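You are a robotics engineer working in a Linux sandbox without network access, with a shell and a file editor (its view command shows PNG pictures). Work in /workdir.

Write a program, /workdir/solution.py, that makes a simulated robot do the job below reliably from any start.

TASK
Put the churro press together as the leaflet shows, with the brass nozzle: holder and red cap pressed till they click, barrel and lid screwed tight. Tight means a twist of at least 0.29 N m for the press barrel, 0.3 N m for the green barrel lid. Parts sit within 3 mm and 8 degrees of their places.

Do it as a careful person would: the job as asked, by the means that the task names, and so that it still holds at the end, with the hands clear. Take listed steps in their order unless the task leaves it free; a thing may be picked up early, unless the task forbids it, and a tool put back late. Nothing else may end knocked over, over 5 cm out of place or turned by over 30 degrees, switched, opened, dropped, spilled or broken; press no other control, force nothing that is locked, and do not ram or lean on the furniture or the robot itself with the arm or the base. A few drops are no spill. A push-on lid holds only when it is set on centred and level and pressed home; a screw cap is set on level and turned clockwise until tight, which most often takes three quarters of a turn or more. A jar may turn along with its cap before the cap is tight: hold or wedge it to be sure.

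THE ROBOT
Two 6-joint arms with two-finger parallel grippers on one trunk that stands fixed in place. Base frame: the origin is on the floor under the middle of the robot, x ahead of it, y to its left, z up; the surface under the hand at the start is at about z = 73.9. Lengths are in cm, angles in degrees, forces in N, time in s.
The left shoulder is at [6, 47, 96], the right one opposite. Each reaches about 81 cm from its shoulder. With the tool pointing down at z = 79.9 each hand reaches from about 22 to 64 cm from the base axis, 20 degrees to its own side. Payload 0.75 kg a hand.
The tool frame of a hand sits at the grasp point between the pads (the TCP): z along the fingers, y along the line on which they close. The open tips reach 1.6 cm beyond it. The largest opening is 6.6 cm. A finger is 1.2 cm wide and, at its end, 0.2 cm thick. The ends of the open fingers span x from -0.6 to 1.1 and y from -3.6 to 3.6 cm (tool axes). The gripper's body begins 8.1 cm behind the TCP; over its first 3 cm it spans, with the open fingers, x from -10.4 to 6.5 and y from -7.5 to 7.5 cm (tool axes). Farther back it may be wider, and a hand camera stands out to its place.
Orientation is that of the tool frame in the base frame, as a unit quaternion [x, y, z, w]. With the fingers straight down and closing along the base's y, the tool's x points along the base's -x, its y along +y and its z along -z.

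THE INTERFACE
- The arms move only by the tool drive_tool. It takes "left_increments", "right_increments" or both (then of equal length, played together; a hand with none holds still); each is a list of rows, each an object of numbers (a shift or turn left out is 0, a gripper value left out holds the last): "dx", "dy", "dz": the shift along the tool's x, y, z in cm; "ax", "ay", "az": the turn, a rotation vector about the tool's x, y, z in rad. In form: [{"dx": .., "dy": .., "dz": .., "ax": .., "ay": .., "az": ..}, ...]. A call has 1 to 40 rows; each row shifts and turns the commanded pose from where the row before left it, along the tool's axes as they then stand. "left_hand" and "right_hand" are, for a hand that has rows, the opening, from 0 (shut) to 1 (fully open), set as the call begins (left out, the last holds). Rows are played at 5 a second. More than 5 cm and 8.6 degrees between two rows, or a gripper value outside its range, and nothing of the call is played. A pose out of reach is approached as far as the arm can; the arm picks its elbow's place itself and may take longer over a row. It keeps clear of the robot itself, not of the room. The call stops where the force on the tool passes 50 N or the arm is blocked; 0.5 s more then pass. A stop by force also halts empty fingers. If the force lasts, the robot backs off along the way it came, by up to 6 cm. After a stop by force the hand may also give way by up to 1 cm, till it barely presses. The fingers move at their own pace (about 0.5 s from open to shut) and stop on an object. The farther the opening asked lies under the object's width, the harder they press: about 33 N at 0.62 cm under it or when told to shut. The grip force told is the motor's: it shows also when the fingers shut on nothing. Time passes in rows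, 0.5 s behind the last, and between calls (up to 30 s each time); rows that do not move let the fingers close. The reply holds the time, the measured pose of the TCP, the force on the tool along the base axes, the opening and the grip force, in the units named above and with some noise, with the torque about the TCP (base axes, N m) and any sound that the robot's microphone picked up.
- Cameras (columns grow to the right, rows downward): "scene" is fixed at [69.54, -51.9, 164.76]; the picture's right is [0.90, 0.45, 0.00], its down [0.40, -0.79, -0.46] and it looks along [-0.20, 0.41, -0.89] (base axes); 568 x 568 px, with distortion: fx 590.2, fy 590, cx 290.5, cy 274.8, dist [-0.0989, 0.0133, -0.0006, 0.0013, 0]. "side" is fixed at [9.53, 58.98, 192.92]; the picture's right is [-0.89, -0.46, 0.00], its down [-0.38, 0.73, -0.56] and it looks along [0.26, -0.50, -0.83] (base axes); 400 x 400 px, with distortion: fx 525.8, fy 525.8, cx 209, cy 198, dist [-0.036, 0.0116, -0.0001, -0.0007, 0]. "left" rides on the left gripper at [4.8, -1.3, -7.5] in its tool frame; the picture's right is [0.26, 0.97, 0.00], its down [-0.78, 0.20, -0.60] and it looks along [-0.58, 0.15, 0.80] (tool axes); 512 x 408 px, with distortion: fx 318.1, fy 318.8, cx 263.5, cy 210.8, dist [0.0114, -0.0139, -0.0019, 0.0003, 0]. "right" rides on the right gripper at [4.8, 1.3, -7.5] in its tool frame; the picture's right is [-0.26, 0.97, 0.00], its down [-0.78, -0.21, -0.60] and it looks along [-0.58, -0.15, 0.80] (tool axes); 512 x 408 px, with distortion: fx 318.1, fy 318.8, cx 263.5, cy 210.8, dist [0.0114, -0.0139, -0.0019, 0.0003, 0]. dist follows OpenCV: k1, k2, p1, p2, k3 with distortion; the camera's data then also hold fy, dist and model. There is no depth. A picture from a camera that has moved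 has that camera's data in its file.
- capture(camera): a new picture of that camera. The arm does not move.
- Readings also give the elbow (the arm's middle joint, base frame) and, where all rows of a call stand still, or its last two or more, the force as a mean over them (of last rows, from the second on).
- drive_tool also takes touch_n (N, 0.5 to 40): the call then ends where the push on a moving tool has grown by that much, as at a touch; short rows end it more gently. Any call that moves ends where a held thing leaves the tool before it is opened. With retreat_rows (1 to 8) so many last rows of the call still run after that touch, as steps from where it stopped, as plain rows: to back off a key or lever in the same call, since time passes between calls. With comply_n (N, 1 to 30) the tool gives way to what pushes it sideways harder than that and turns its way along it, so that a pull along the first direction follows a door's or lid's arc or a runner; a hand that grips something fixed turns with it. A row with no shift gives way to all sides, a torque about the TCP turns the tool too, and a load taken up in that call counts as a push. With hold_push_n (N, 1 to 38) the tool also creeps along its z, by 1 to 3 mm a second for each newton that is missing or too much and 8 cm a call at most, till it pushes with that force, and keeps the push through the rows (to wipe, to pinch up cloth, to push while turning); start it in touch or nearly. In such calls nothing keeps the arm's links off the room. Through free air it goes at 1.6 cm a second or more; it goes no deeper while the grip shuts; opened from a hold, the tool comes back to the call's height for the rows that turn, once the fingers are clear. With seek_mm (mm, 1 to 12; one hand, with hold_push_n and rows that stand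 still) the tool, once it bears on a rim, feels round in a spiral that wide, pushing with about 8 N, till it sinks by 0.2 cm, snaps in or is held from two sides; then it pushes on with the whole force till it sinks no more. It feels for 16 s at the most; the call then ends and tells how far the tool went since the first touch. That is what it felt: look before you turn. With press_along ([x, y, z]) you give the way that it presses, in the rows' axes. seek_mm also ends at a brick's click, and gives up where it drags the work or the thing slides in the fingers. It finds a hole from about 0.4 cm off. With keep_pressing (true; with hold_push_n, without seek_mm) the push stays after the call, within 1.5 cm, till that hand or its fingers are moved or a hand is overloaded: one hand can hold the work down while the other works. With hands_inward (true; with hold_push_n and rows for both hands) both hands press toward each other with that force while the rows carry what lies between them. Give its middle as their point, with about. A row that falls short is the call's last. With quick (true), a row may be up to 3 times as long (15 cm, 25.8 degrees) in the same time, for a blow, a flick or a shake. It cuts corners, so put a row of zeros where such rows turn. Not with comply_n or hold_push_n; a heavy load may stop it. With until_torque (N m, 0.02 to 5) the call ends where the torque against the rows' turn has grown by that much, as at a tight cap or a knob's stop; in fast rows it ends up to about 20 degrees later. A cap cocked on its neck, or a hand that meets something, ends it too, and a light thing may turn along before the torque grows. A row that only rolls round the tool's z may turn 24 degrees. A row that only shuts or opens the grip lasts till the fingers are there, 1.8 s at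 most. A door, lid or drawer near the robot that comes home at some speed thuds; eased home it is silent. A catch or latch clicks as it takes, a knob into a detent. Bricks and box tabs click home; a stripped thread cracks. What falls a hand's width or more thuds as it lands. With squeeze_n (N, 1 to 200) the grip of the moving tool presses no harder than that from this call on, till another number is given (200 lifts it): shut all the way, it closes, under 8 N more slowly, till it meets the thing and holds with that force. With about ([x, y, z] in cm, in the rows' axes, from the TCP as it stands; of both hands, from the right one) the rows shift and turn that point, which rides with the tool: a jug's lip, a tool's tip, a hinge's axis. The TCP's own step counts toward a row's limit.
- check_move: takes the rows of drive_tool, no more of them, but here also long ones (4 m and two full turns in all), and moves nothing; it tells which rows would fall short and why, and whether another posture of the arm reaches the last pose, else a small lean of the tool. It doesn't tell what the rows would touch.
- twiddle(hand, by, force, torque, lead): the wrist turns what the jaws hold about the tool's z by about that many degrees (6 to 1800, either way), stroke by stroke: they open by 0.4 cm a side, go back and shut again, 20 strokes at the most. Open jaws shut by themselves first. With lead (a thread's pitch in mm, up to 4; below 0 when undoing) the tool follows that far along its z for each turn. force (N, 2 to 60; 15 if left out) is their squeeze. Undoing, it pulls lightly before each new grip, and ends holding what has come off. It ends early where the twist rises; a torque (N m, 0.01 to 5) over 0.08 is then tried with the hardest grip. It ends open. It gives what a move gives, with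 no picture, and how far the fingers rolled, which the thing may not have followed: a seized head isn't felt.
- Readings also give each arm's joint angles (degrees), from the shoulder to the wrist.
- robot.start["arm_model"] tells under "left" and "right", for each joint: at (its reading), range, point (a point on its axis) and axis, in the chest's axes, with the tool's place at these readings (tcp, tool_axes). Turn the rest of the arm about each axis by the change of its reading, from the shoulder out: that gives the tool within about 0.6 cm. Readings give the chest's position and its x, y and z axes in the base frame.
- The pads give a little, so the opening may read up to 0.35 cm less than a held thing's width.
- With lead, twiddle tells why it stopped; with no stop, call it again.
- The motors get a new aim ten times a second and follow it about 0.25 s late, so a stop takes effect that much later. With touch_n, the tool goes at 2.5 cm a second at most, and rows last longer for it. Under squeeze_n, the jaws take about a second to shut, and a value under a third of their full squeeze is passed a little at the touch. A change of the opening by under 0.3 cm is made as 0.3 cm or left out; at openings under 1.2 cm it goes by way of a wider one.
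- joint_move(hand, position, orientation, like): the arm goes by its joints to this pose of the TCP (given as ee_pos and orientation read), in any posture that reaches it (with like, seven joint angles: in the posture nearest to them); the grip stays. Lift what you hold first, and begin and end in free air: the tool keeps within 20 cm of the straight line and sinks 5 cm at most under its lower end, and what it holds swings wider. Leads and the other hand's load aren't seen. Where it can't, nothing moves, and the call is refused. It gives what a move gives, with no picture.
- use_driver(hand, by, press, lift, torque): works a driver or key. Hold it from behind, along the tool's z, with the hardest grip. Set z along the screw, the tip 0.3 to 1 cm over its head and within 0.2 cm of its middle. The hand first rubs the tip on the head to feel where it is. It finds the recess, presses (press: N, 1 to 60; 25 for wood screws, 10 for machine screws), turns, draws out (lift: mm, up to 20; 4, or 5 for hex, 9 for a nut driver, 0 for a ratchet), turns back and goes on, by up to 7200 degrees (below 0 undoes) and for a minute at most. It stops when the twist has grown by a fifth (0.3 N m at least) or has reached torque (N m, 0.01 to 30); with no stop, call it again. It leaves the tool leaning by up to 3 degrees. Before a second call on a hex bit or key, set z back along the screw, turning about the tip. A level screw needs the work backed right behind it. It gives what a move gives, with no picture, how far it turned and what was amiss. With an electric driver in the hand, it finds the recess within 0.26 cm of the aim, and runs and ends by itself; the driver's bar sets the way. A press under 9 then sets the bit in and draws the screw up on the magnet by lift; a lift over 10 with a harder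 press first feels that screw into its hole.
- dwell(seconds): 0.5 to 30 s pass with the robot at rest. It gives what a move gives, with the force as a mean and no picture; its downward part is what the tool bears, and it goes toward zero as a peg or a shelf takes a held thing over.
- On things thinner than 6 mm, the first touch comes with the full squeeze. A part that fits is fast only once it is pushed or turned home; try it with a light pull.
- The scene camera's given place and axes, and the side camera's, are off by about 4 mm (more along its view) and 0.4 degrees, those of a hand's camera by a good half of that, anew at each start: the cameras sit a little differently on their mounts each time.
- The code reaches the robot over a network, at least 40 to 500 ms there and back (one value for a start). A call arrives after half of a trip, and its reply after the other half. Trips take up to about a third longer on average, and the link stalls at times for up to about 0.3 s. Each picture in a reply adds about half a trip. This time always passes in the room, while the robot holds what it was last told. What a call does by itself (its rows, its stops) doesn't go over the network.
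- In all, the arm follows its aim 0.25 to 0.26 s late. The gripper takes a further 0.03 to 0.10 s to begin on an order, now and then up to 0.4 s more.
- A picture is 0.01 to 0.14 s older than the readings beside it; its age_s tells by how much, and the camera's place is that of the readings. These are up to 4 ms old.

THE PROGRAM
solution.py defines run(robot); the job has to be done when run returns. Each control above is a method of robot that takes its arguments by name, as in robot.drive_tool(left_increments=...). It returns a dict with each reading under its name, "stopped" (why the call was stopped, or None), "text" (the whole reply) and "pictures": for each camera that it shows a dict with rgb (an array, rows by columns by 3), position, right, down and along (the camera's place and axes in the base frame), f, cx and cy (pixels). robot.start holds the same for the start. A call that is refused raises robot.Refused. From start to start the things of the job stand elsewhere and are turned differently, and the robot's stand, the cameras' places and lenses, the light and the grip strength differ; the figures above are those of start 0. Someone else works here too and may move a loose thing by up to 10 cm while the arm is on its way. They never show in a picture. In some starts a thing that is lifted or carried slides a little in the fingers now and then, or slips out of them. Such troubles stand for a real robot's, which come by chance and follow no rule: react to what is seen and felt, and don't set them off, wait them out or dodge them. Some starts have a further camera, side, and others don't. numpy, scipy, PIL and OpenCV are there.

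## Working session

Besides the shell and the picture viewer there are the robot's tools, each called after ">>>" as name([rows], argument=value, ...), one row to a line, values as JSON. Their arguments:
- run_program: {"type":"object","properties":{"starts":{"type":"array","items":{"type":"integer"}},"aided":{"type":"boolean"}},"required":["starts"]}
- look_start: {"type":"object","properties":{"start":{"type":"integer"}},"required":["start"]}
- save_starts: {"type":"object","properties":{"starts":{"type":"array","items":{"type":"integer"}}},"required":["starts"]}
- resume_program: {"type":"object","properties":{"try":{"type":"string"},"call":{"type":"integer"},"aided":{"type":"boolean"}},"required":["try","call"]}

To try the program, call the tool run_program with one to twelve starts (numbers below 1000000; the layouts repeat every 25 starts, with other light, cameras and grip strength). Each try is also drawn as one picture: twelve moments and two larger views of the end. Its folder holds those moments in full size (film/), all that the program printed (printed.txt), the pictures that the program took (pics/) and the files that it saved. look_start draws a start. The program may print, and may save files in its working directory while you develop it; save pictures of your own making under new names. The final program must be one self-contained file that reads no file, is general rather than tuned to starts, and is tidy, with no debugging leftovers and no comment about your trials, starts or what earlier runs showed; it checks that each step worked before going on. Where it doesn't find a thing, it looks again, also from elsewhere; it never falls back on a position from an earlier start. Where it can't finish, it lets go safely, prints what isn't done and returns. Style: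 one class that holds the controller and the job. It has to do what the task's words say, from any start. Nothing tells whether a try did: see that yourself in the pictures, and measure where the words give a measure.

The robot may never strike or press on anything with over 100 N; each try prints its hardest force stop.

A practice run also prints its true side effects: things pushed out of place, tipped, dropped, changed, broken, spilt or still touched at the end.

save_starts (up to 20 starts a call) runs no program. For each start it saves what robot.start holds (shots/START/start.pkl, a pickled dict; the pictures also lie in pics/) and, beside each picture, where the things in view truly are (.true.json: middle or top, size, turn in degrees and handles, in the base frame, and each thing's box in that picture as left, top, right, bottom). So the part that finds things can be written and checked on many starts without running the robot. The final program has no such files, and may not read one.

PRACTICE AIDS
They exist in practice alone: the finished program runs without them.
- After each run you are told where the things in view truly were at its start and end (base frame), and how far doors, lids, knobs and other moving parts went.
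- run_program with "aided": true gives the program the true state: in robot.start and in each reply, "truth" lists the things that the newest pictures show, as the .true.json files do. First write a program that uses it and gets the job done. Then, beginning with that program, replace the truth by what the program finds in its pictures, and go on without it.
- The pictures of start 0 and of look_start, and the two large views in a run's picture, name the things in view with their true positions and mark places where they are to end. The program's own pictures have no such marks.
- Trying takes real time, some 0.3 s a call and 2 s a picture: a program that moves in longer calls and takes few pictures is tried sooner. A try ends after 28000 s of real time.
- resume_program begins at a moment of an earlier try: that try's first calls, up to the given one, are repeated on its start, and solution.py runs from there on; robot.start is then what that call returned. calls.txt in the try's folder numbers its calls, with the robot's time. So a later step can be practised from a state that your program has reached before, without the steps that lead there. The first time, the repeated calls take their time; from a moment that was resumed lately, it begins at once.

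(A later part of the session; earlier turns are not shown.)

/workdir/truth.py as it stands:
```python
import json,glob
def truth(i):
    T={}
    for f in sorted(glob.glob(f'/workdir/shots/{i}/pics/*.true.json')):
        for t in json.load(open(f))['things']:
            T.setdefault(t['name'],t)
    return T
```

```bash
cd /workdir; python3 - <<'E'
from truth import truth
import pickle
names=['press barrel','green barrel lid','red end cap','nozzle tray','plunger tray']
for n in names:
    print(n)
    for i in list(range(25)):
        t=truth(i).get(n)
        print('  ',i,*( [t['centre'],t['size'] if i==0 or t['size']!=truth(0)[n]['size'] else '',t['yaw'],t['tilt']] if t else ['-']))
print(set(k for i in range(40) for k in truth(i)))
E
python3 - <<'E'
import cv2,numpy as np
im=cv2.imread('/workdir/shots/1/pics/000_scene.png')
src=np.float32([[5,200],[178,105],[243,245],[125,385]])
dst=np.float32([[0,0],[1300,0],[1300,1000],[0,1000]])
cv2.imwrite('/workdir/pics/leaf.png',cv2.warpPerspective(im,cv2.getPerspectiveTransform(src,dst),(1300,1000),flags=cv2.INTER_CUBIC))
E
```

```text
press barrel
   0 [57.9, -18.9, 80.3] [5.7, 5.7, 11.5] -86.0 0
   1 [56.1, 2.7, 80.1]  -86.0 0
   2 [59.1, -11.3, 79.6]  -88.0 0
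   3 [57.9, -15.1, 77.8]  -32.0 89
   4 [54.4, -15.4, 79.7]  -94.0 0
   5 [60.6, -15.5, 80.7]  -84.0 0
   6 [57.4, -17.1, 81.2]  -87.0 0
   7 [53.7, -4.7, 80.6]  -88.0 0
   8 [60.9, -13.7, 78.2]  -143.0 89
   9 [59.1, -21.9, 80.1]  -87.0 0
   10 [53.4, -15.7, 78.1]  -48.0 92
   11 [58.5, -11.7, 81.3]  -92.0 0
   12 [57.2, -11.3, 80.9]  -87.0 0
   13 [61.9, -13.9, 77.5]  147.0 89
   14 [51.6, -22.0, 77.6]  -170.0 92
   15 [58.7, -23.5, 80.1]  -94.0 0
   16 [61.8, -17.2, 79.5]  -91.0 0
   17 [56.4, -11.1, 78.0]  -141.0 92
   18 [60.4, -16.4, 81.0]  -85.0 0
   19 [59.2, -2.9, 80.8]  -87.0 0
   20 [61.4, -17.1, 81.0]  -84.0 0
   21 [56.0, -14.3, 78.2]  -56.0 92
   22 [52.8, -7.6, 78.3]  -120.0 92
   23 [59.3, -9.5, 79.4]  -87.0 0
   24 [56.6, -7.8, 80.0]  -93.0 0
green barrel lid
   0 [47.6, -28.6, 75.6] [5.8, 5.8, 2.1] -86.0 0
   1 [48.0, -7.3, 75.4]  -25.0 0
   2 [47.2, -23.7, 74.9]  -110.0 0
   3 [47.1, -28.2, 75.9]  4.0 0
   4 [44.8, -23.0, 75.0]  -35.0 0
   5 [53.5, -37.0, 76.0]  88.0 0
   6 [46.9, -26.7, 76.5]  -87.0 0
   7 [44.2, -14.4, 75.9]  -178.0 0
   8 [49.8, -20.9, 76.3]  -104.0 0
   9 [48.6, -31.4, 75.4]  -87.0 0
   10 [44.0, -23.0, 76.4]  -97.0 0
   11 [47.2, -20.4, 76.6]  -92.0 0
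   12 [46.6, -27.8, 76.2]  -161.0 0
   13 [49.5, -25.1, 75.5]  -26.0 0
   14 [41.9, -31.5, 76.0]  149.0 0
   15 [47.1, -31.8, 75.4]  -94.0 0
   16 [52.1, -26.7, 74.8]  -125.0 0
   17 [45.6, -20.0, 76.3]  -79.0 0
   18 [50.2, -26.2, 76.3]  -85.0 0
   19 [49.1, -20.4, 76.1]  131.0 0
   20 [54.1, -34.0, 76.3]  -13.0 0
   21 [43.8, -21.7, 76.5]  -7.0 0
   22 [46.2, -16.0, 76.6]  78.0 0
   23 [48.7, -19.0, 74.7]  -87.0 0
   24 [45.1, -16.2, 75.3]  -93.0 0
red end cap
   0 [39.5, -36.3, 74.7] [2.2, 2.2, 1.6] -8.0 0
   1 [44.2, -14.5, 75.2]  -109.0 0
   2 [42.0, -33.7, 74.1]  -155.0 0
   3 [38.8, -30.4, 75.1]  -123.0 0
   4 [42.0, -34.7, 74.8]  75.0 0
   5 [42.6, -25.5, 75.2]  -167.0 0
   6 [39.8, -36.2, 75.6]  -123.0 0
   7 [39.5, -21.2, 75.6]  176.0 0
   8 [40.1, -21.8, 75.5]  115.0 0
   9 [50.8, -37.7, 75.2]  154.0 0
   10 [40.5, -29.9, 76.2]  129.0 0
   11 [43.6, -27.4, 76.4]  57.0 0
   12 [39.0, -16.3, 75.3]  -9.0 0
   13 [41.1, -17.7, 74.7]  -30.0 0
   14 [45.9, -41.8, 75.7]  76.0 0
   15 [43.0, -37.7, 75.1]  171.0 0
   16 [46.7, -33.8, 74.5]  109.0 0
   17 [39.9, -26.3, 75.5]  89.0 0
   18 [44.2, -36.0, 75.5]  -111.0 0
   19 [41.0, -16.9, 75.2]  -18.0 0
   20 [44.3, -35.6, 75.4]  -81.0 0
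   21 [37.8, -33.8, 75.7]  -171.0 0
   22 [44.0, -25.8, 76.4]  178.0 0
   23 [41.4, -28.3, 73.9]  -61.0 0
   24 [42.3, -25.5, 75.0]  47.0 0
nozzle tray
   0 [49.7, 20.8, 76.2] [27.0, 22.0, 4.6] -87.0 0
   1 [48.0, 42.1, 76.1]  -85.0 0
   2 [52.0, 28.4, 75.6]  -88.0 0
   3 [55.0, 23.2, 76.6]  -93.0 0
   4 [51.8, 24.9, 75.7]  -94.0 0
   5 [49.2, 23.2, 76.7]  -91.0 0
   6 [51.1, 23.2, 77.1]  -87.0 0
   7 [47.1, 35.9, 76.5]  -87.0 0
   8 -
   9 [52.7, 19.1, 76.1]  -88.0 0
   10 [50.4, 25.3, 77.1]  -98.0 0
   11 [54.1, 28.4, 77.3]  -92.0 0
   12 [49.9, 28.4, 76.8]  -87.0 0
   13 [53.9, 27.4, 76.2]  -90.0 0
   14 [48.9, 18.6, 76.6]  -89.0 0
   15 [57.0, 16.8, 76.0]  -98.0 0
   16 [56.3, 23.5, 75.4]  -90.0 0
   17 [47.8, 30.6, 77.0]  -91.0 0
   18 [51.7, 23.2, 77.0]  -86.0 0
   19 [53.3, 36.8, 76.7]  -87.0 0
   20 [51.7, 22.1, 76.9]  -84.0 0
   21 [50.3, 29.0, 77.2]  -90.0 0
   22 [47.2, 37.3, 77.3]  -88.0 0
   23 [50.7, 30.4, 75.4]  -88.0 0
   24 [56.2, 33.7, 75.9]  -98.0 0
plunger tray
   0 [53.1, -28.7, 74.5] [29.0, 22.0, 1.2] -86.0 0
   1 [51.4, -7.2, 74.4]  -86.0 0
   2 [53.9, -21.0, 73.9]  -88.0 0
   3 [52.7, -26.2, 74.9]  -92.0 0
   4 [48.2, -24.4, 74.0]  -94.0 0
   5 [56.1, -25.5, 75.0]  -84.0 0
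   6 [52.4, -26.9, 75.4]  -87.0 0
   7 [48.6, -14.4, 74.8]  -88.0 0
   8 [53.7, -21.9, 75.3]  -95.0 0
   9 [54.1, -31.6, 74.4]  -87.0 0
   10 [49.4, -24.2, 75.4]  -97.0 0
   11 [52.7, -21.1, 75.6]  -92.0 0
   12 [52.1, -21.0, 75.1]  -87.0 0
   13 [54.9, -22.9, 74.5]  -89.0 0
   14 [49.4, -30.9, 74.9]  -89.0 0
   15 [52.6, -32.6, 74.3]  -94.0 0
   16 [56.2, -26.7, 73.7]  -91.0 0
   17 -
   18 [55.7, -26.3, 75.3]  -85.0 0
   19 [54.1, -12.7, 75.0]  -87.0 0
   20 [56.9, -27.2, 75.2]  -84.0 0
   21 [50.2, -20.5, 75.5]  -90.0 0
   22 [51.2, -12.5, 75.6]  -81.0 0
   23 [54.2, -19.3, 73.7]  -87.0 0
   24 [50.6, -17.0, 74.2]  -93.0 0
{'brass star nozzle', 'green barrel lid', 'plunger', 'churro press leaflet', 'nozzle holder', 'plain steel nozzle', 'wooden palm disc', 'nozzle tray', 'red end cap', 'green press stand', 'plunger tray', 'drip pan', 'red seal ring', 'press barrel', 'red napkin'}
```

View /workdir/pics/leaf.png

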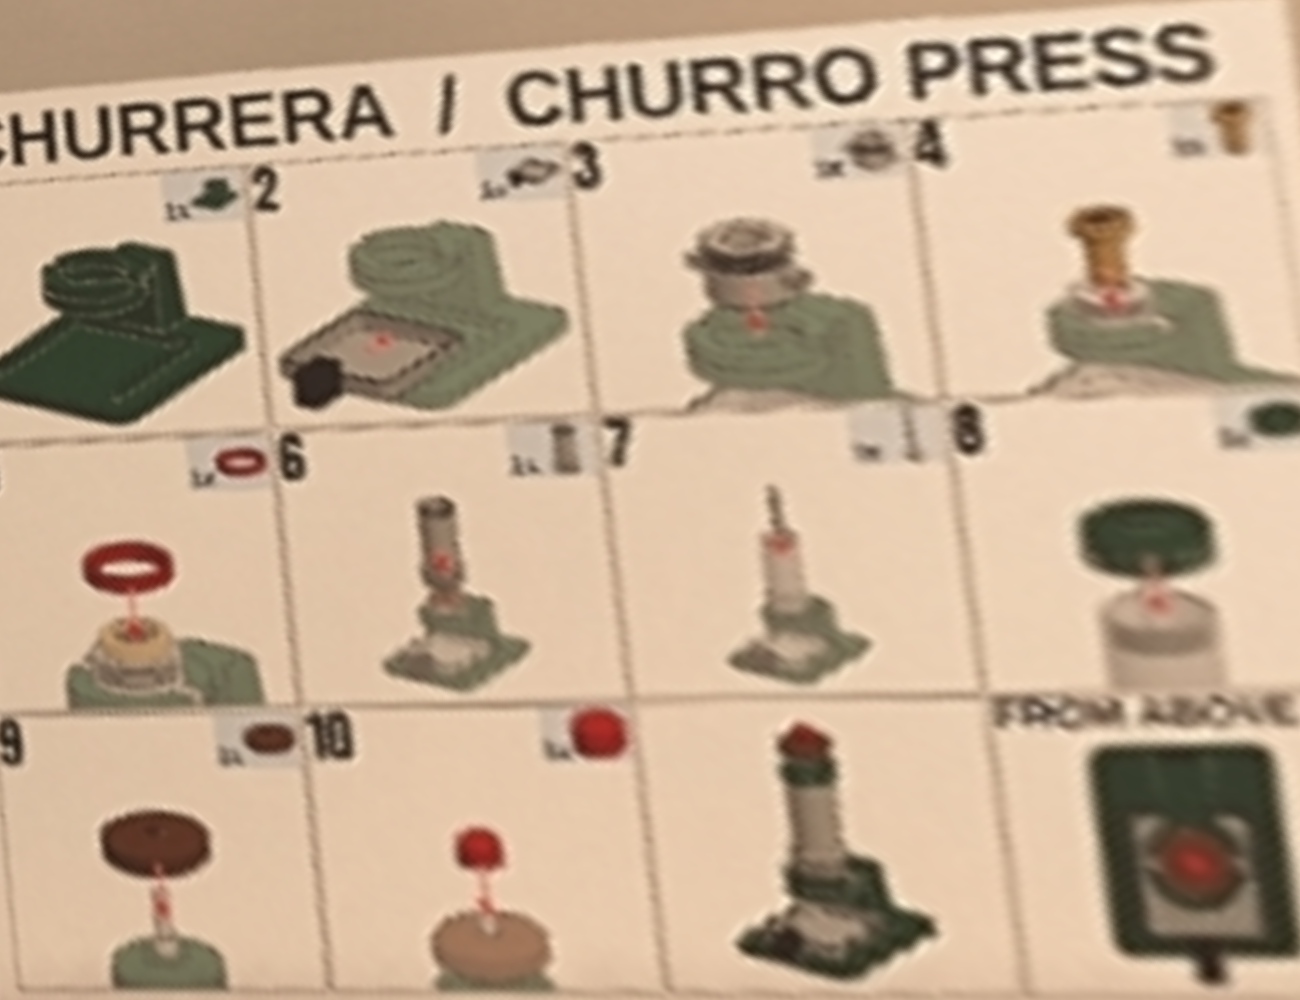

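>>> look_start(start=3)

```text
t: 0.0
left_ee_pos: [34.79, 5.6, 101.65]
left_orientation: [0.004, 1.0, 0.01, -0.007]
left_force: [0.7, -1.4, -0.3]
left_moment: [0.02, 0.0, 0.01]
left_gripper_width: 6.6
left_grip_force: 0.0
left_joint angles: [55.1, 32.4, 0.0, 50.9, 0.1, 98.1, 54.7]
left_elbow: [18.1, 29.71, 118.1]
right_ee_pos: [45.1, -32.57, 101.25]
right_orientation: [-0.002, 1.0, -0.003, -0.01]
right_force: [1.1, 0.4, -0.3]
right_moment: [0.01, 0.0, 0.0]
right_gripper_width: 6.6
right_grip_force: 0.1
right_joint angles: [20.2, 12.4, 0.0, 83.0, 0.1, 85.9, 20.0]
right_elbow: [17.5, -42.81, 124.01]
chest position: [0.0, 0.01, 95.98]
chest axes: [[1.0, 0.0, 0.0], [0.0, 1.0, 0.0], [0.0, 0.0, 1.0]]
pictures: runs/003_start3/pics/000_scene.png, runs/003_start3/pics/000_right.png, runs/003_start3/pics/000_left.png, runs/003_start3/pics/000_side.png
```

View /workdir/runs/003_start3/pics/000_scene.png

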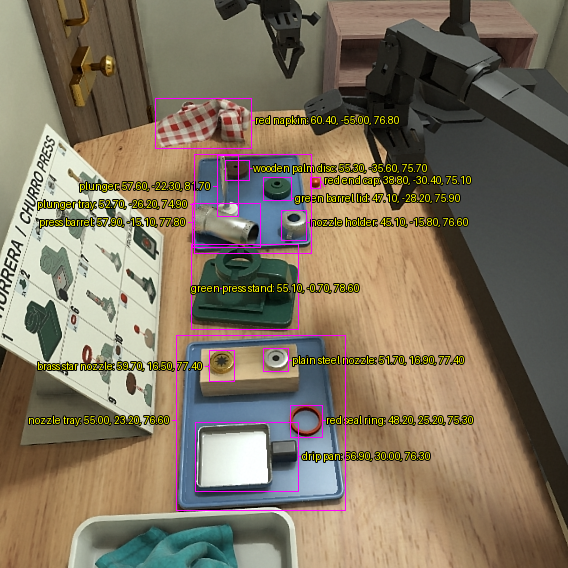

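```bash
cd /workdir; python3 - <<'E'
import pickle
for i in range(40):
    d=pickle.load(open(f'shots/{i}/start.pkl','rb'))
    P=d['pictures']
    print(i,d['left_ee_pos'],d['right_ee_pos'],'sc',P['scene']['position'],P['scene']['f'],P['scene']['rgb'].shape[:2],'side',P['side']['position'] if 'side' in P else None,P['left']['f'],P['left']['rgb'].shape[:2], d['arm_model']['left']['point'][1])
E
grep -h -o '"name": "churro press leaflet"[^}]*}' shots/*/pics/*.true.json | sort -u | head -30
```

```text
0 [34.79, 5.92, 102.27] [42.19, -35.65, 107.5] sc [ 69.54 -51.9  164.76] 590.2 (568, 568) side [  9.53  58.98 192.92] 318.1 (408, 512) [6.0, 47.0, 0.0]
1 [36.51, 20.34, 103.84] [27.87, -7.36, 105.72] sc [ 17.    81.17 147.39] 575.9 (568, 568) side [ 67.97 -50.25 147.39] 318.1 (408, 512) [6.0, 47.0, 0.0]
2 [34.29, 8.6, 103.6] [36.42, -20.38, 101.2] sc [-19.22 -75.26 220.76] 705.2 (568, 568) side [ 78.92  43.92 161.74] 318.1 (408, 512) [6.0, 47.0, 0.0]
3 [34.79, 5.6, 101.65] [45.1, -32.57, 101.25] sc [ 55.64  66.   149.48] 576.6 (568, 568) side [ -17.75 -106.29  202.74] 318.1 (408, 512) [6.0, 47.0, 0.0]
4 [34.51, 7.31, 96.84] [30.17, -18.5, 107.61] sc [ -23.64 -123.81  168.97] 705.2 (568, 568) side [  7.83 -65.73 133.45] 318.1 (408, 512) [6.0, 47.0, 0.0]
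5 [27.89, 7.63, 106.5] [34.34, -29.93, 109.49] sc [ 10.37  55.74 151.37] 583.5 (568, 568) side [ 18.25 -94.52 173.98] 318.1 (408, 512) [6.0, 47.0, 0.0]
6 [27.94, 7.65, 106.23] [36.49, -20.25, 101.82] sc [ 80.1  -59.03 151.59] 553.1 (568, 568) side [-12.45 -84.53 223.97] 318.1 (408, 512) [6.0, 47.0, 0.0]
7 [32.44, 14.11, 105.05] [32.18, -14.57, 106.28] sc [ 77.33 -54.24 143.18] 581.2 (568, 568) side [ 13.94 -89.64 162.66] 318.1 (408, 512) [6.0, 47.0, 0.0]
8 [26.91, 10.92, 107.37] [31.65, -15.66, 105.42] sc [  2.56  96.8  159.68] 705.2 (568, 568) side [ 22.39 -66.63 141.01] 318.1 (408, 512) [6.0, 47.0, 0.0]
9 [34.14, 9.22, 104.12] [36.17, -20.91, 104.23] sc [  3.58 -74.82 188.49] 705.2 (568, 568) side [ 76.3   40.21 161.61] 318.1 (408, 512) [6.0, 47.0, 0.0]
10 [27.43, 9.33, 105.81] [31.18, -16.66, 104.51] sc [ 24.28 -73.88 138.94] 607.4 (568, 568) side [ 58.57  74.61 138.94] 318.1 (408, 512) [6.0, 47.0, 0.0]
11 [33.65, 10.86, 103.24] [30.57, -17.74, 108.12] sc [ 70.49  49.24 163.5 ] 540.5 (568, 568) side [-15.59  80.69 223.18] 318.1 (408, 512) [6.0, 47.0, 0.0]
12 [38.69, 15.6, 98.0] [39.93, -28.15, 106.17] sc [ 78.89 -46.92 157.75] 575.2 (568, 568) side [-20.42  94.99 212.04] 318.1 (408, 512) [6.0, 47.0, 0.0]
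13 [27.86, 7.91, 106.69] [30.84, -17.21, 109.89] sc [ 23.95  75.81 141.57] 573.8 (568, 568) side [ 10.52 -67.34 139.62] 318.1 (408, 512) [6.0, 47.0, 0.0]
14 [28.68, 3.36, 105.11] [35.61, -30.2, 100.36] sc [ 25.38  62.78 147.07] 577.0 (568, 568) side [ 25.54 -79.95 141.73] 318.1 (408, 512) [6.0, 47.0, 0.0]
15 [28.78, 2.05, 103.37] [35.63, -29.85, 102.54] sc [ 19.82  52.4  148.88] 573.8 (568, 568) side [ 51.26 -69.9  154.37] 318.1 (408, 512) [6.0, 47.0, 0.0]
16 [34.27, 8.37, 102.33] [34.8, -23.14, 105.22] sc [ 27.73  58.28 154.93] 583.2 (568, 568) side [ 73.19 -72.14 137.08] 318.1 (408, 512) [6.0, 47.0, 0.0]
17 [33.76, 10.58, 103.87] [31.18, -73.05, 100.43] sc [ 24.53 -94.57 159.44] 705.2 (568, 568) side [  5.12  -0.99 227.42] 318.1 (408, 512) [6.0, 47.0, 0.0]
18 [28.18, 6.53, 103.98] [36.01, -29.13, 104.86] sc [ 24.74  67.93 141.43] 539.1 (568, 568) side [ 37.62 -78.36 141.43] 318.1 (408, 512) [6.0, 47.0, 0.0]
19 [31.41, 16.36, 104.31] [33.95, -9.42, 103.1] sc [ 36.44 -50.44 154.87] 596.1 (568, 568) side [ 75.39  56.25 164.36] 318.1 (408, 512) [6.0, 47.0, 0.0]
20 [34.02, 9.47, 102.32] [36.82, -27.36, 105.22] sc [ 83.72 -58.19 151.69] 573.8 (568, 568) side [ 26.44 -98.68 165.42] 318.1 (408, 512) [6.0, 47.0, 0.0]
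21 [34.4, 7.91, 98.34] [36.62, -19.94, 102.63] sc [ 17.63 -70.13 193.15] 705.2 (568, 568) side [ 73.26 -60.24 150.16] 318.1 (408, 512) [6.0, 47.0, 0.0]
22 [38.84, 22.39, 102.17] [32.71, -13.18, 103.25] sc [ 57.3  -52.77 153.27] 569.8 (568, 568) side [-20.97  97.15 217.32] 318.1 (408, 512) [6.0, 47.0, 0.0]
23 [26.58, 11.55, 107.4] [30.87, -17.26, 109.58] sc [ 23.08  68.82 148.25] 575.5 (568, 568) side [ 18.57 -61.06 140.64] 318.1 (408, 512) [6.0, 47.0, 0.0]
24 [31.91, 15.33, 104.78] [32.54, -13.64, 105.74] sc [ 11.27  73.01 144.05] 660.7 (568, 568) side [ 72.98 -42.97 162.84] 318.1 (408, 512) [6.0, 47.0, 0.0]
25 [34.57, 7.09, 102.21] [34.84, -31.02, 100.73] sc [ 62.47 -76.5  143.08] 575.3 (568, 568) side [ 25.56   5.51 179.33] 318.1 (408, 512) [6.0, 47.0, 0.0]
26 [33.55, 25.0, 108.7] [34.27, -8.01, 99.81] sc [ -5.95  76.82 135.54] 698.9 (568, 568) side [ 73.46  70.93 155.44] 318.1 (408, 512) [6.0, 47.0, 0.0]
27 [34.09, 9.42, 104.11] [30.25, -18.34, 107.13] sc [ 29.   -51.86 159.96] 564.8 (568, 568) side [ 83.66 -68.54 184.98] 318.1 (408, 512) [6.0, 47.0, 0.0]
28 [28.17, 6.45, 104.17] [30.88, -17.23, 108.51] sc [ 13.83 -72.75 136.56] 632.8 (568, 568) side [ 20.68  62.12 149.57] 318.1 (408, 512) [6.0, 47.0, 0.0]
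29 [33.26, 11.93, 101.68] [37.67, -17.76, 96.88] sc [ 73.46  67.12 188.61] 705.2 (568, 568) side [-27.18 -66.6  220.37] 318.1 (408, 512) [6.0, 47.0, 0.0]
30 [28.23, 6.03, 103.92] [29.41, -19.67, 110.13] sc [  27.01 -109.54  155.71] 705.2 (568, 568) side [ 89.07 -65.72 138.25] 318.1 (408, 512) [6.0, 47.0, 0.0]
31 [34.41, 7.89, 98.23] [42.0, -29.87, 100.49] sc [ 63.14 -74.24 142.17] 558.2 (568, 568) side [ -11.97 -100.39  212.71] 318.1 (408, 512) [6.0, 47.0, 0.0]
32 [36.35, 20.66, 104.25] [33.41, -11.24, 104.26] sc [ 21.56  84.9  136.39] 603.6 (568, 568) side [ 10.65  27.75 175.27] 318.1 (408, 512) [6.0, 47.0, 0.0]
33 [33.37, 11.8, 100.95] [35.95, -21.22, 105.93] sc [ 29.48  58.75 159.66] 575.7 (568, 568) side [ 84.63  75.67 185.79] 318.1 (408, 512) [6.0, 47.0, 0.0]
34 [28.13, 6.91, 106.46] [37.63, -32.59, 105.44] sc [ 72.33 -72.53 148.13] 508.5 (568, 568) side [-22.09  60.96 170.62] 318.1 (408, 512) [6.0, 47.0, 0.0]
35 [33.94, 9.76, 101.08] [36.3, -20.68, 102.42] sc [ 73.86  59.67 151.17] 566.0 (568, 568) side [-11.6  -96.53 214.64] 318.1 (408, 512) [6.0, 47.0, 0.0]
36 [34.19, 9.06, 100.95] [35.75, -21.59, 102.47] sc [ 34.67 -68.21 141.91] 595.2 (568, 568) side [ 81.44  66.11 141.91] 318.1 (408, 512) [6.0, 47.0, 0.0]
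37 [33.79, 10.38, 104.36] [37.46, -18.24, 98.0] sc [ 60.25  65.92 153.26] 573.4 (568, 568) side [-24.06 -87.97 211.04] 318.1 (408, 512) [6.0, 47.0, 0.0]
38 [34.42, 7.56, 97.32] [36.32, -20.47, 103.69] sc [ 22.14  77.02 138.7 ] 592.2 (568, 568) side [-62.04 -92.04 176.  ] 318.1 (408, 512) [6.0, 47.0, 0.0]
39 [34.67, 6.53, 102.75] [36.54, -29.85, 103.77] sc [  12.59 -101.26  168.79] 705.2 (568, 568) side [ 59.03  61.11 147.6 ] 318.1 (408, 512) [6.0, 47.0, 0.0]
"name": "churro press leaflet", "centre": [73.3, -15.8, 87.6], "size": [42.0, 19.3, 26.5], "yaw": -89.0, "tilt": 0, "foot_top_z": [74.3, 100.8], "box": [-3, 224, 194, 424]}
"name": "churro press leaflet", "centre": [73.3, -15.8, 87.6], "size": [42.0, 19.3, 26.5], "yaw": -89.0, "tilt": 0, "foot_top_z": [74.3, 100.8], "box": [-3, 245, 212, 424]}
"name": "churro press leaflet", "centre": [73.3, -15.8, 87.6], "size": [42.0, 19.3, 26.5], "yaw": -89.0, "tilt": 0, "foot_top_z": [74.3, 100.8], "box": [17, 68, 131, 287]}
"name": "churro press leaflet", "centre": [73.3, -15.8, 87.6], "size": [42.0, 19.3, 26.5], "yaw": -89.0, "tilt": 0, "foot_top_z": [74.3, 100.8], "box": [270, 72, 419, 307]}
"name": "churro press leaflet", "centre": [73.3, -15.8, 87.6], "size": [42.0, 19.3, 26.5], "yaw": -89.0, "tilt": 0, "foot_top_z": [74.3, 100.8], "box": [277, 210, 531, 424]}
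"name": "churro press leaflet", "centre": [73.3, -15.8, 87.6], "size": [42.0, 19.3, 26.5], "yaw": -89.0, "tilt": 0, "foot_top_z": [74.3, 100.8], "box": [278, 230, 531, 424]}
"name": "churro press leaflet", "centre": [73.3, -15.8, 87.6], "size": [42.0, 19.3, 26.5], "yaw": -89.0, "tilt": 0, "foot_top_z": [74.3, 100.8], "box": [351, 136, 559, 402]}
"name": "churro press leaflet", "centre": [73.3, -15.8, 87.6], "size": [42.0, 19.3, 26.5], "yaw": -89.0, "tilt": 0, "foot_top_z": [74.3, 100.8], "box": [59, 68, 255, 326]}
"name": "churro press leaflet", "centre": [74.1, 9.0, 87.5], "size": [42.0, 19.3, 26.5], "yaw": -88.0, "tilt": 0, "foot_top_z": [74.2, 100.8], "box": [-12, 69, 211, 343]}
"name": "churro press leaflet", "centre": [74.1, 9.0, 87.5], "size": [42.0, 19.3, 26.5], "yaw": -88.0, "tilt": 0, "foot_top_z": [74.2, 100.8], "box": [10, 217, 279, 424]}
"name": "churro press leaflet", "centre": [74.1, 9.0, 87.5], "size": [42.0, 19.3, 26.5], "yaw": -88.0, "tilt": 0, "foot_top_z": [74.2, 100.8], "box": [313, 237, 531, 424]}
"name": "churro press leaflet", "centre": [74.1, 9.0, 87.5], "size": [42.0, 19.3, 26.5], "yaw": -88.0, "tilt": 0, "foot_top_z": [74.2, 100.8], "box": [42, 8, 243, 192]}
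"name": "churro press leaflet", "centre": [75.0, -5.3, 88.1], "size": [42.0, 19.3, 26.5], "yaw": -87.0, "tilt": 0, "foot_top_z": [74.8, 101.3], "box": [10, 265, 264, 424]}
"name": "churro press leaflet", "centre": [75.0, -5.3, 88.1], "size": [42.0, 19.3, 26.5], "yaw": -87.0, "tilt": 0, "foot_top_z": [74.8, 101.3], "box": [196, 87, 322, 229]}
"name": "churro press leaflet", "centre": [75.0, -5.3, 88.1], "size": [42.0, 19.3, 26.5], "yaw": -87.0, "tilt": 0, "foot_top_z": [74.8, 101.3], "box": [212, 95, 335, 241]}
"name": "churro press leaflet", "centre": [75.0, -5.3, 88.1], "size": [42.0, 19.3, 26.5], "yaw": -87.0, "tilt": 0, "foot_top_z": [74.8, 101.3], "box": [262, 234, 531, 424]}
"name": "churro press leaflet", "centre": [75.0, -5.3, 88.1], "size": [42.0, 19.3, 26.5], "yaw": -87.0, "tilt": 0, "foot_top_z": [74.8, 101.3], "box": [3, 256, 260, 424]}
"name": "churro press leaflet", "centre": [75.0, -5.3, 88.1], "size": [42.0, 19.3, 26.5], "yaw": -87.0, "tilt": 0, "foot_top_z": [74.8, 101.3], "box": [328, 221, 531, 424]}
"name": "churro press leaflet", "centre": [75.0, -5.3, 88.1], "size": [42.0, 19.3, 26.5], "yaw": -87.0, "tilt": 0, "foot_top_z": [74.8, 101.3], "box": [337, 171, 571, 507]}
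"name": "churro press leaflet", "centre": [75.0, -5.3, 88.1], "size": [42.0, 19.3, 26.5], "yaw": -87.0, "tilt": 0, "foot_top_z": [74.8, 101.3], "box": [411, 126, 592, 453]}
"name": "churro press leaflet", "centre": [75.9, 24.7, 87.0], "size": [42.0, 19.3, 26.5], "yaw": -89.0, "tilt": 0, "foot_top_z": [73.8, 100.3], "box": [297, 68, 419, 292]}
"name": "churro press leaflet", "centre": [75.9, 24.7, 87.0], "size": [42.0, 19.3, 26.5], "yaw": -89.0, "tilt": 0, "foot_top_z": [73.8, 100.3], "box": [375, 233, 531, 424]}
"name": "churro press leaflet", "centre": [75.9, 24.7, 87.0], "size": [42.0, 19.3, 26.5], "yaw": -89.0, "tilt": 0, "foot_top_z": [73.8, 100.3], "box": [4, 105, 254, 390]}
"name": "churro press leaflet", "centre": [75.9, 24.7, 87.0], "size": [42.0, 19.3, 26.5], "yaw": -89.0, "tilt": 0, "foot_top_z": [73.8, 100.3], "box": [46, 218, 374, 424]}
"name": "churro press leaflet", "centre": [76.7, 16.4, 88.2], "size": [42.0, 19.3, 26.5], "yaw": -91.0, "tilt": 0, "foot_top_z": [75.0, 101.5], "box": [-3, 213, 299, 424]}
"name": "churro press leaflet", "centre": [76.7, 16.4, 88.2], "size": [42.0, 19.3, 26.5], "yaw": -91.0, "tilt": 0, "foot_top_z": [75.0, 101.5], "box": [363, 247, 531, 424]}
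"name": "churro press leaflet", "centre": [76.7, 16.4, 88.2], "size": [42.0, 19.3, 26.5], "yaw": -91.0, "tilt": 0, "foot_top_z": [75.0, 101.5], "box": [425, 96, 595, 410]}
"name": "churro press leaflet", "centre": [76.7, 16.4, 88.2], "size": [42.0, 19.3, 26.5], "yaw": -91.0, "tilt": 0, "foot_top_z": [75.0, 101.5], "box": [54, 90, 181, 235]}
"name": "churro press leaflet", "centre": [76.9, -4.4, 86.7], "size": [42.0, 19.3, 26.5], "yaw": -98.0, "tilt": 0, "foot_top_z": [73.4, 99.9], "box": [-3, 224, 240, 424]}
"name": "churro press leaflet", "centre": [76.9, -4.4, 86.7], "size": [42.0, 19.3, 26.5], "yaw": -98.0, "tilt": 0, "foot_top_z": [73.4, 99.9], "box": [223, 79, 352, 226]}
```

```bash
mkdir -p /workdir/dev; cd /workdir; cat > dev/base.py <<'E'
import numpy as np, pickle, os, time
from scipy.spatial.transform import Rotation as Rot
DOWN=np.diag([-1.,1.,-1.])
def Rz(a): return Rot.from_euler('z',a,degrees=True).as_matrix()
def Ry(a): return Rot.from_euler('y',a,degrees=True).as_matrix()
def Rx(a): return Rot.from_euler('x',a,degrees=True).as_matrix()
class Dev:
    def __init__(s,robot):
        s.r=robot; s.last=robot.start; s.log=[('start',None,robot.start)]
        s.cmd={h:s.pose(h) for h in('left','right')}
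    def pose(s,h):
        return np.array(s.last[h+'_ee_pos'],float),Rot.from_quat(s.last[h+'_orientation']).as_matrix()
    def call(s,name,**k):
        r=getattr(s.r,name)(**k)
        s.log.append((name,k,r,{h:(c[0].copy(),c[1].copy()) for h,c in s.cmd.items()}))
        if 'left_ee_pos' in r: s.last=r
        return r
    def rows(s,h,p,R,step=3.,ang=8.,n=None):
        p0,R0=s.cmd[h]; p=np.array(p,float)
        w=Rot.from_matrix(R0.T@R).as_rotvec()
        n=n or max(1,int(np.ceil(max(np.linalg.norm(p-p0)/step,np.degrees(np.linalg.norm(w))/ang))))
        out=[];Rc=R0
        for i in range(n):
            d=Rc.T@(p-p0)/n
            out.append(dict(dx=d[0],dy=d[1],dz=d[2],ax=w[0]/n,ay=w[1]/n,az=w[2]/n))
            Rc=Rc@Rot.from_rotvec(w/n).as_matrix()
        return [{k:float(v) for k,v in o.items()} for o in out]
    def go(s,h,p,R=None,step=3.,ang=8.,still=0,**k):
        R=s.cmd[h][1] if R is None else R
        rows=s.rows(h,p,R,step,ang)+[{'dx':0.}]*still
        s.cmd[h]=(np.array(p,float),R)
        r=s.call('drive_tool',**{h+'_increments':rows},**k)
        q,Q=s.pose(h)
        print(h,'t',r['t'],'cmd',np.round(p,2),'err',np.round(q-p,2),np.round(np.degrees(Rot.from_matrix(Q@R.T).as_rotvec()),1),'F',r[h+'_force'],'M',r[h+'_moment'],'w',r[h+'_gripper_width'],r['stopped'])
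        return r
    def cap(s,c): return s.call('capture',camera=c)
    def save(s,n='log.pkl'): pickle.dump(s.log,open(n,'wb'))
E
cat > dev/e1.py <<'E'
def run(robot):
    print(os.getcwd(),os.listdir('.'),os.path.exists('/workdir/dev'))
    print([m for m in dir(robot) if not m.startswith('_')])
    d=Dev(robot)
    r=d.go('left',[35,25,102],DOWN); print(r['text'],r.keys(),r['pictures'].keys())
    r=d.cap('left'); print(r['text'],r.keys(),r['pictures'].keys())
    T={t['name']:t for t in robot.start['truth']}
    def at(n,dz,dx=0,dy=0): 
        c=T[n]['centre']; return np.array([c[0]+dx,c[1]+dy,T[n]['foot_top_z'][1]+dz])
    def look(h,p,R=DOWN):
        d.go(h,p,R,still=2); d.cap(h)
    look('right',at('wooden palm disc',20))
    look('right',at('green barrel lid',20))
    look('right',at('nozzle holder',20))
    look('right',at('nozzle holder',3))
    look('right',at('green barrel lid',3))
    look('right',at('red end cap',3))
    look('right',at('green barrel lid',20))
    look('right',at('plunger',3,-4))
    look('right',at('press barrel',4))
    look('right',at('green press stand',12,-4))
    look('right',at('green press stand',3,-2))
    look('right',at('green press stand',3,-9))
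    look('right',[38,-25,102])
    look('left',at('brass star nozzle',18))
    look('left',at('brass star nozzle',3))
    look('left',at('plain steel nozzle',3))
    look('left',at('red seal ring',4))
    look('left',at('drip pan',6,-4))
    look('left',[40,20,100])
    look('left',at('green press stand',12,-4))
    look('left',at('green press stand',3,-2))
    look('left',at('green press stand',4,-2,3),Rz(-70)@DOWN)
    look('left',at('green press stand',15,-2,3),Rz(-70)@DOWN)
    look('left',[50,-5,102],Ry(-35)@DOWN)
    d.save()
E
cat dev/base.py dev/e1.py > solution.py
```

```text
(no output)
```

>>> run_program(starts=[0], aided=true)

```text
start 0: the program ran to its end; ended at 64 s after 50 calls; force stops 0; side effects: none; picture: runs/004_start0/film.png
truly, at the start (base frame, cm): green press stand middle [51.1, -4.9, 78.3], turned -89.0 degrees; drip pan middle [51.0, 27.7, 75.9], turned -87.0 degrees; brass star nozzle middle [55.9, 10.4, 76.9], turned -100.0 degrees; red seal ring middle [42.8, 22.1, 75.0], turned -87.0 degrees; plunger middle [61.0, -28.7, 81.4], turned -77.0 degrees; wooden palm disc middle [57.3, -38.7, 75.3], turned -110.0 degrees; nozzle holder middle [47.0, -19.6, 76.2], turned -86.0 degrees; press barrel middle [57.9, -18.9, 80.3], turned -86.0 degrees; green barrel lid middle [47.6, -28.6, 75.6], turned -86.0 degrees; red end cap middle [39.5, -36.3, 74.7], turned -8.0 degrees; plain steel nozzle middle [47.1, 14.1, 77.1], turned -87.0 degrees; nozzle tray middle [49.7, 20.8, 76.2], turned -87.0 degrees; plunger tray middle [53.1, -28.7, 74.5], turned -86.0 degrees; red napkin middle [62.8, -56.5, 76.4], its own corners [[54.2, -50.7, 74.0], [55.4, -61.0, 74.0], [63.2, -66.1, 71.8], [73.3, -48.4, 74.0]],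 29% lying open
truly, at the end (base frame, cm): green press stand middle [51.1, -4.9, 78.3], turned -89.0 degrees; drip pan middle [51.0, 27.7, 75.9], turned -87.0 degrees; brass star nozzle middle [55.9, 10.4, 76.9], turned -100.0 degrees; red seal ring middle [42.8, 22.1, 75.0], turned -87.0 degrees; plunger middle [61.0, -28.7, 81.4], turned -77.0 degrees; wooden palm disc middle [57.3, -38.7, 75.3], turned -110.0 degrees; nozzle holder middle [46.8, -22.8, 76.2], turned -87.0 degrees; press barrel middle [57.9, -18.9, 80.3], turned -86.0 degrees; green barrel lid middle [47.6, -29.3, 75.6], turned -84.0 degrees; red end cap middle [39.5, -36.3, 74.7], turned -8.0 degrees; plain steel nozzle middle [47.1, 14.1, 77.1], turned -87.0 degrees; plunger tray middle [53.1, -28.7, 74.5], turned -86.0 degrees; nozzle tray middle [49.7, 20.8, 76.2], turned -87.0 degrees; churro press leaflet middle [77.1, -9.9, 87.2], turned -90.0 degrees; red napkin middle [62.8, -56.5, 76.4], its own corners [[54.2, -50.7, 74.0], [55.4, -61.0, 74.0], [63.2, -66.1, 71.8], [73.3, -48.4, 74.0]], 29% lying open
] F [8.3, 5.0, -0.5] M [0.02, 0.07, -0.12] w 6.59 None
right t 17.2 cmd [ 39.5 -36.3  78.5] err [-0.05  0.43 -0.22] [-0.1  0.5  0. ] F [6.7, 2.1, -5.2] M [-0.08, 0.06, -0.02] w 6.59 None
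right t 20.4 cmd [ 47.6 -28.6  96.6] err [-0.24 -0.3  -0.12] [-0.1  0.2 -0.1] F [-10.5, -4.7, -2.7] M [0.08, -0.06, 0.1] w 6.59 None
right t 22.6 cmd [ 57.  -28.7  91.2] err [-0.31  0.25  0.03] [-0.1  0.3 -0.1] F [-15.5, -4.9, -1.8] M [0.03, -0.09, -0.1] w 6.59 None
right t 24.6 cmd [ 57.9 -18.9  90. ] err [-0.15 -0.61 -0.19] [-0.5  0.9  0.2] F [-6.8, -4.9, 1.5] M [0.04, -0.01, 0.1] w 6.59 None
right t 26.7 cmd [47.1 -4.9 94.6] err [ 3.3  -4.97 -1.45] [-0.6  0.3  0.3] F [-3.2, -4.5, 1.2] M [0.06, -0.01, 0.12] w 6.59 None
right t 29.0 cmd [49.1 -4.9 85.6] err [ 3.13 -4.51 -0.83] [-0.2 -0.3  0. ] F [2.4, 2.9, 2.5] M [-0.04, 0.08, -0.08] w 6.59 None
right t 31.1 cmd [42.1 -4.9 85.6] err [ 3.35 -5.07 -2.16] [-1.1  0.3  0.1] F [10.9, 9.3, -2.1] M [-0.08, 0.06, 0.11] w 6.59 None
right t 34.4 cmd [ 38 -25 102] err [ 3.24 -4.66 -1.64] [-0.3  0.2 -0.1] F [8.3, 6.0, 1.0] M [-0.04, -0.08, -0.09] w 6.59 None
left t 37.2 cmd [55.9 10.4 97.5] err [-4.88  3.11  1.35] [-0.5  0.2 -0.2] F [-5.4, 4.0, 0.2] M [-0.02, -0.13, 0.06] w 6.59 None
left t 39.8 cmd [55.9 10.4 82.5] err [-4.74  2.98  1.74] [-0.8 -0.3  0. ] F [1.1, -1.7, 3.1] M [0.09, 0.05, 0.11] w 6.59 None
left t 42.1 cmd [47.1 14.1 82.4] err [-4.54  3.64  0.54] [ 0.1  0.8 -0.2] F [9.3, -6.9, -2.6] M [0.09, 0.07, -0.17] w 6.59 None
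left t 44.4 cmd [42.8 22.1 79.4] err [-4.83  3.14  0.8 ] [-0.3  0.6 -0.1] F [6.2, -4.8, -4.5] M [0.08, 0.07, 0.04] w 6.59 None
left t 46.5 cmd [47.  27.7 83.3] err [-5.4   3.31  0.46] [-0.3  1.3  0. ] F [-0.2, -1.3, -5.1] M [0.04, -0.11, 0.07] w 6.59 None
left t 49.4 cmd [ 40  20 100] err [-4.82  3.51  0.51] [ 0.   0.9 -0.1] F [0.7, 0.9, -4.9] M [-0.12, -0.04, -0.14] w 6.59 None
left t 52.2 cmd [47.1 -4.9 94.6] err [-5.84  7.31  2.1 ] [-0.2  0.2 -0.3] F [-6.4, 9.4, -1.5] M [-0.09, -0.01, -0.14] w 6.59 None
left t 54.5 cmd [49.1 -4.9 85.6] err [-5.84  6.84  2.44] [-0.6 -0.2  0.1] F [-1.2, -0.2, 2.0] M [0.07, 0.13, 0.13] w 6.59 None
left t 57.8 cmd [49.1 -1.9 86.6] err [-6.08  6.98  0.92] [0.7 0.6 0.2] F [12.9, -15.4, -0.5] M [0.17, 0.02, 0.08] w 6.59 None
left t 60.1 cmd [49.1 -1.9 97.6] err [-6.15  7.11  2.05] [-0.2 -0.   0.2] F [-4.8, 5.1, -0.9] M [-0.05, -0.14, 0.08] w 6.59 None
left t 63.6 cmd [ 50  -5 102] err [-5.9   7.33  1.99] [ 0.1 -0.  -0.1] F [-8.1, 14.5, -4.3] M [-0.04, 0.03, -0.19] w 6.59 None
```

```bash
cd /workdir/runs/004_start0; ls . pics | head -40; head -c 5000 printed.txt; cat calls.txt | head -12 | cut -c1-250
```

```text
.:
calls.txt
film
film.png
log.pkl
pics
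printed.txt
solution.py

pics:
000_left.json
000_left.png
000_right.json
000_right.png
000_scene.json
000_scene.png
000_side.json
000_side.png
002_left.json
002_left.png
005_right.json
005_right.png
007_right.json
007_right.png
009_right.json
009_right.png
012_right.json
012_right.png
014_right.json
014_right.png
017_right.json
017_right.png
020_right.json
020_right.png
022_right.json
022_right.png
024_right.json
024_right.png
027_right.json
027_right.png
/workdir/runs/004_start0 ['.link', 'solution.py', 'printed.txt', 'pics'] True
['Refused', 'start']
left t 2.1 cmd [ 35  25 102] err [-0.08 -0.09 -0.21] [-0.1  0.5  0. ] F [6.3, -5.5, 2.1] M [0.15, 0.02, 0.12] w 6.59 None
t: 2.1
left_ee_pos: [34.92, 24.91, 101.79]
left_orientation: [0.0, 1.0, -0.001, -0.004]
left_force: [6.3, -5.5, 2.1]
left_moment: [0.15, 0.02, 0.12]
left_gripper_width: 6.59
left_grip_force: 0.0
left_joint angles: [37.2, 1.5, 0.0, 96.2, 0.3, 82.5, 37.2]
left_elbow: [11.38, 42.9, 125.81]
right_ee_pos: [42.16, -35.62, 107.5]
right_orientation: [-0.001, 1.0, -0.003, -0.011]
right_force: [-1.0, 0.3, -0.9]
right_moment: [0.0, -0.11, -0.04]
right_gripper_width: 6.59
right_grip_force: 0.1
right_joint angles: [17.5, 4.8, 0.0, 81.2, 0.0, 95.4, 17.3]
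right_elbow: [14.09, -44.5, 125.41]
left joints allow a turn about the tool's z of: [210.0, -130.0]
chest position: [-0.02, -0.0, 95.99]
chest axes: [[1.0, 0.0, 0.0], [0.0, 1.0, 0.0], [0.0, 0.0, 1.0]] dict_keys(['stopped', 'text', 't', 'left_ee_pos', 'left_orientation', 'left_force', 'left_moment', 'left_gripper_width', 'left_grip_force', 'left_joint angles', 'left_elbow', 'right_ee_pos', 'right_orientation', 'right_force', 'right_moment', 'right_gripper_width', 'right_grip_force', 'right_joint angles', 'right_elbow', "left joints allow a turn about the tool's z of", 'chest position', 'chest axes', 'truth', 'pictures']) dict_keys([])
taken dict_keys(['stopped', 'text', 'taken', 'truth', 'pictures']) dict_keys(['left'])
right t 5.0 cmd [ 57.3 -38.7  96.1] err [-0.02  0.25 -0.16] [ 0.   0.6 -0.2] F [-15.1, -1.4, -3.3] M [0.04, -0.08, -0.11] w 6.59 None
right t 7.5 cmd [ 47.6 -28.6  96.6] err [ 0.17 -0.08 -0.6 ] [-0.5  1.   0.1] F [12.0, 4.9, 0.2] M [0.0, 0.09, 0.07] w 6.59 None
right t 9.9 cmd [ 47.  -19.6  97.9] err [-0.12 -0.17 -0.05] [-0.5  0.3  0.1] F [-10.2, -7.4, -2.9] M [0.11, -0.01, 0.12] w 6.59 None
right t 12.6 cmd [ 47.  -19.6  80.9] err [0.4  0.14 0.56] [ 0.  -0.3  0.2] F [1.7, 1.5, 3.3] M [-0.04, 0.11, 0.06] w 6.59 None
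right t 14.9 cmd [ 47.6 -28.6  79.6] err [ 0.07  0.55 -0.23] [-0.1  0.1  0. ] F [8.3, 5.0, -0.5] M [0.02, 0.07, -0.12] w 6.59 None
right t 17.2 cmd [ 39.5 -36.3  78.5] err [-0.05  0.43 -0.22] [-0.1  0.5  0. ] F [6.7, 2.1, -5.2] M [-0.08, 0.06, -0.02] w 6.59 None
right t 20.4 cmd [ 47.6 -28.6  96.6] err [-0.24 -0.3  -0.12] [-0.1  0.2 -0.1] F [-10.5, -4.7, -2.7] M [0.08, -0.06, 0.1] w 6.59 None
right t 22.6 cmd [ 57.  -28.7  91.2] err [-0.31  0.25  0.03] [-0.1  0.3 -0.1] F [-15.5, -4.9, -1.8] M [0.03, -0.09, -0.1] w 6.59 None
right t 24.6 cmd [ 57.9 -18.9  90. ] err [-0.15 -0.61 -0.19] [-0.5  0.9  0.2] F [-6.8, -4.9, 1.5] M [0.04, -0.01, 0.1] w 6.59 None
right t 26.7 cmd [47.1 -4.9 94.6] err [ 3.3  -4.97 -1.45] [-0.6  0.3  0.3] F [-3.2, -4.5, 1.2] M [0.06, -0.01, 0.12] w 6.59 None
right t 29.0 cmd [49.1 -4.9 85.6] err [ 3.13 -4.51 -0.83] [-0.2 -0.3  0. ] F [2.4, 2.9, 2.5] M [-0.04, 0.08, -0.08] w 6.59 None
right t 31.1 cmd [42.1 -4.9 85.6] err [ 3.35 -5.07 -2.16] [-1.1  0.3  0.1] F [10.9, 9.3, -2.1] M [-0.08, 0.06, 0.11] w 6.59 None
right t 34.4 cmd [ 38 -25 102] err [ 3.24 -4.66 -1.64] [-0.3  0.2 -0.1] F [8.3, 6.0, 1.0] M [-0.04, -0.08, -0.09] w 6.59 None
left t 37.2 cmd [55.9 10.4 97.5] err [-4.88  3.11  1.35] [-0.5  0.2 -0.2] F [-5.4, 4.0, 0.2] M [-0.02, -0.13, 0.06] w 6.59 None
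left t 39.8 cmd [55.9 10.4 82.5] err [-4.74  2.98  1.74] [-0.8 -0.3  0. ] F [1.1, -1.7, 3.1] M [0.09, 0.05, 0.11] w 6.59 None
left t 42.1 cmd [47.1 14.1 82.4] err [-4.54  3.64  0.54] [ 0.1  0.8 -0.2] F [9.3, -6.9, -2.6] M [0.09, 0.07, -0.17] w 6.59 None
left t 44.4 cmd [42.8 22.1 79.4] err [-4.83  3.14  0.8 ] [-0.3  0.6 -0.1] F [6.2, -4.8, -4.5] M [0.08, 0.07, 0.04] w 6.59 None
left t 46.5 cmd [47.  27.7 83.3] err [-5.4   3.31  0.46] [-0.3  1.3  0. ] F [-0.2, -1.3, -5.1] M [0.04, -0.11, 0.07] w 6.59 None
left t 49.4 cmd [ 40  20 100] err [-4.82  3.51  0.51] [ 0.   0.9 -0.1] F [0.7, 0.9, -4.9] M [-0.12, -0.04, -0.14] w 6.59 None
left t 52.2 cmd [47.1 -4.9 94.6] err [-5.84  7.31  2.1 ] [-0.2  0.2 -0.3] F [-6.4, 9.4, -1.5] M [-0.09, -0.01, -0.14] w 6.59 None
left t 54.5 cmd [49.1 -4.9 85.6] err [-5.84  6.84  2.44] [-0.6 -0.2  0.1] F [-1.2, -0.2, 2.0] M [0.07, 0.13, 0.13] w 6.59 None
left t 57.8 cmd [49.1 -1.9 86.6] err [-6.08  6.98  0.92] [0.7 0.6 0.2] F [12.9, -15.4, -0.5] M [0.17, 0.02, 0.08] w 6.59 None
left t 60.1 cmd [49.1 -1.9 97.6] err [-6.15  7.11  2.05] [-0.2 -0.   0.2] F [-4.8, 5.1, -0.9] M [-0.05, -0.14, 0.08] w 6.59 None
left t 63.6 cmd [ 50  -5 102] err [-5.9   7.33  1.99] [ 0.1 -0.  -0.1] F [-8.1, 14.5, -4.3] M [-0.04, 0.03, -0.19] w 6.59 None
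1 2.1 s drive_tool
2 2.4 s capture
3 5.0 s drive_tool
4 5.3 s capture
5 7.5 s drive_tool
6 7.8 s capture
7 9.9 s drive_tool
8 10.1 s capture
9 12.6 s drive_tool
10 12.9 s capture
11 14.9 s drive_tool
12 15.2 s capture
```

```bash
cd /workdir; cat > dev/mont.py <<'E'
import cv2,numpy as np,sys,glob,os
def mont(files,out,cols=3,scale=1.0,crop=None):
    ims=[]
    for f in files:
        im=cv2.imread(f) if isinstance(f,str) else f
        if crop: im=im[crop[1]:crop[3],crop[0]:crop[2]]
        im=cv2.resize(im,None,fx=scale,fy=scale,interpolation=cv2.INTER_CUBIC if scale>1 else cv2.INTER_AREA)
        if isinstance(f,str): cv2.putText(im,os.path.basename(f)[:-4],(3,14),0,0.5,(0,255,255),1)
        ims.append(im)
    H=max(i.shape[0] for i in ims);W=max(i.shape[1] for i in ims)
    rows=(len(ims)+cols-1)//cols
    M=np.zeros((rows*H,cols*W,3),np.uint8)
    for k,im in enumerate(ims): M[k//cols*H:k//cols*H+im.shape[0],k%cols*W:k%cols*W+im.shape[1]]=im
    cv2.imwrite(out,M)
if __name__=='__main__':
    mont(sys.argv[4:],sys.argv[1],int(sys.argv[2]),float(sys.argv[3]))
E
python3 dev/mont.py pics/a.png 3 1 $(ls runs/004_start0/pics/*right.png | tail -n +2 | head -12); python3 dev/mont.py pics/b.png 3 1 $(ls runs/004_start0/pics/*left.png | tail -n +2 | head -12)
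```

```text
(no output)
```

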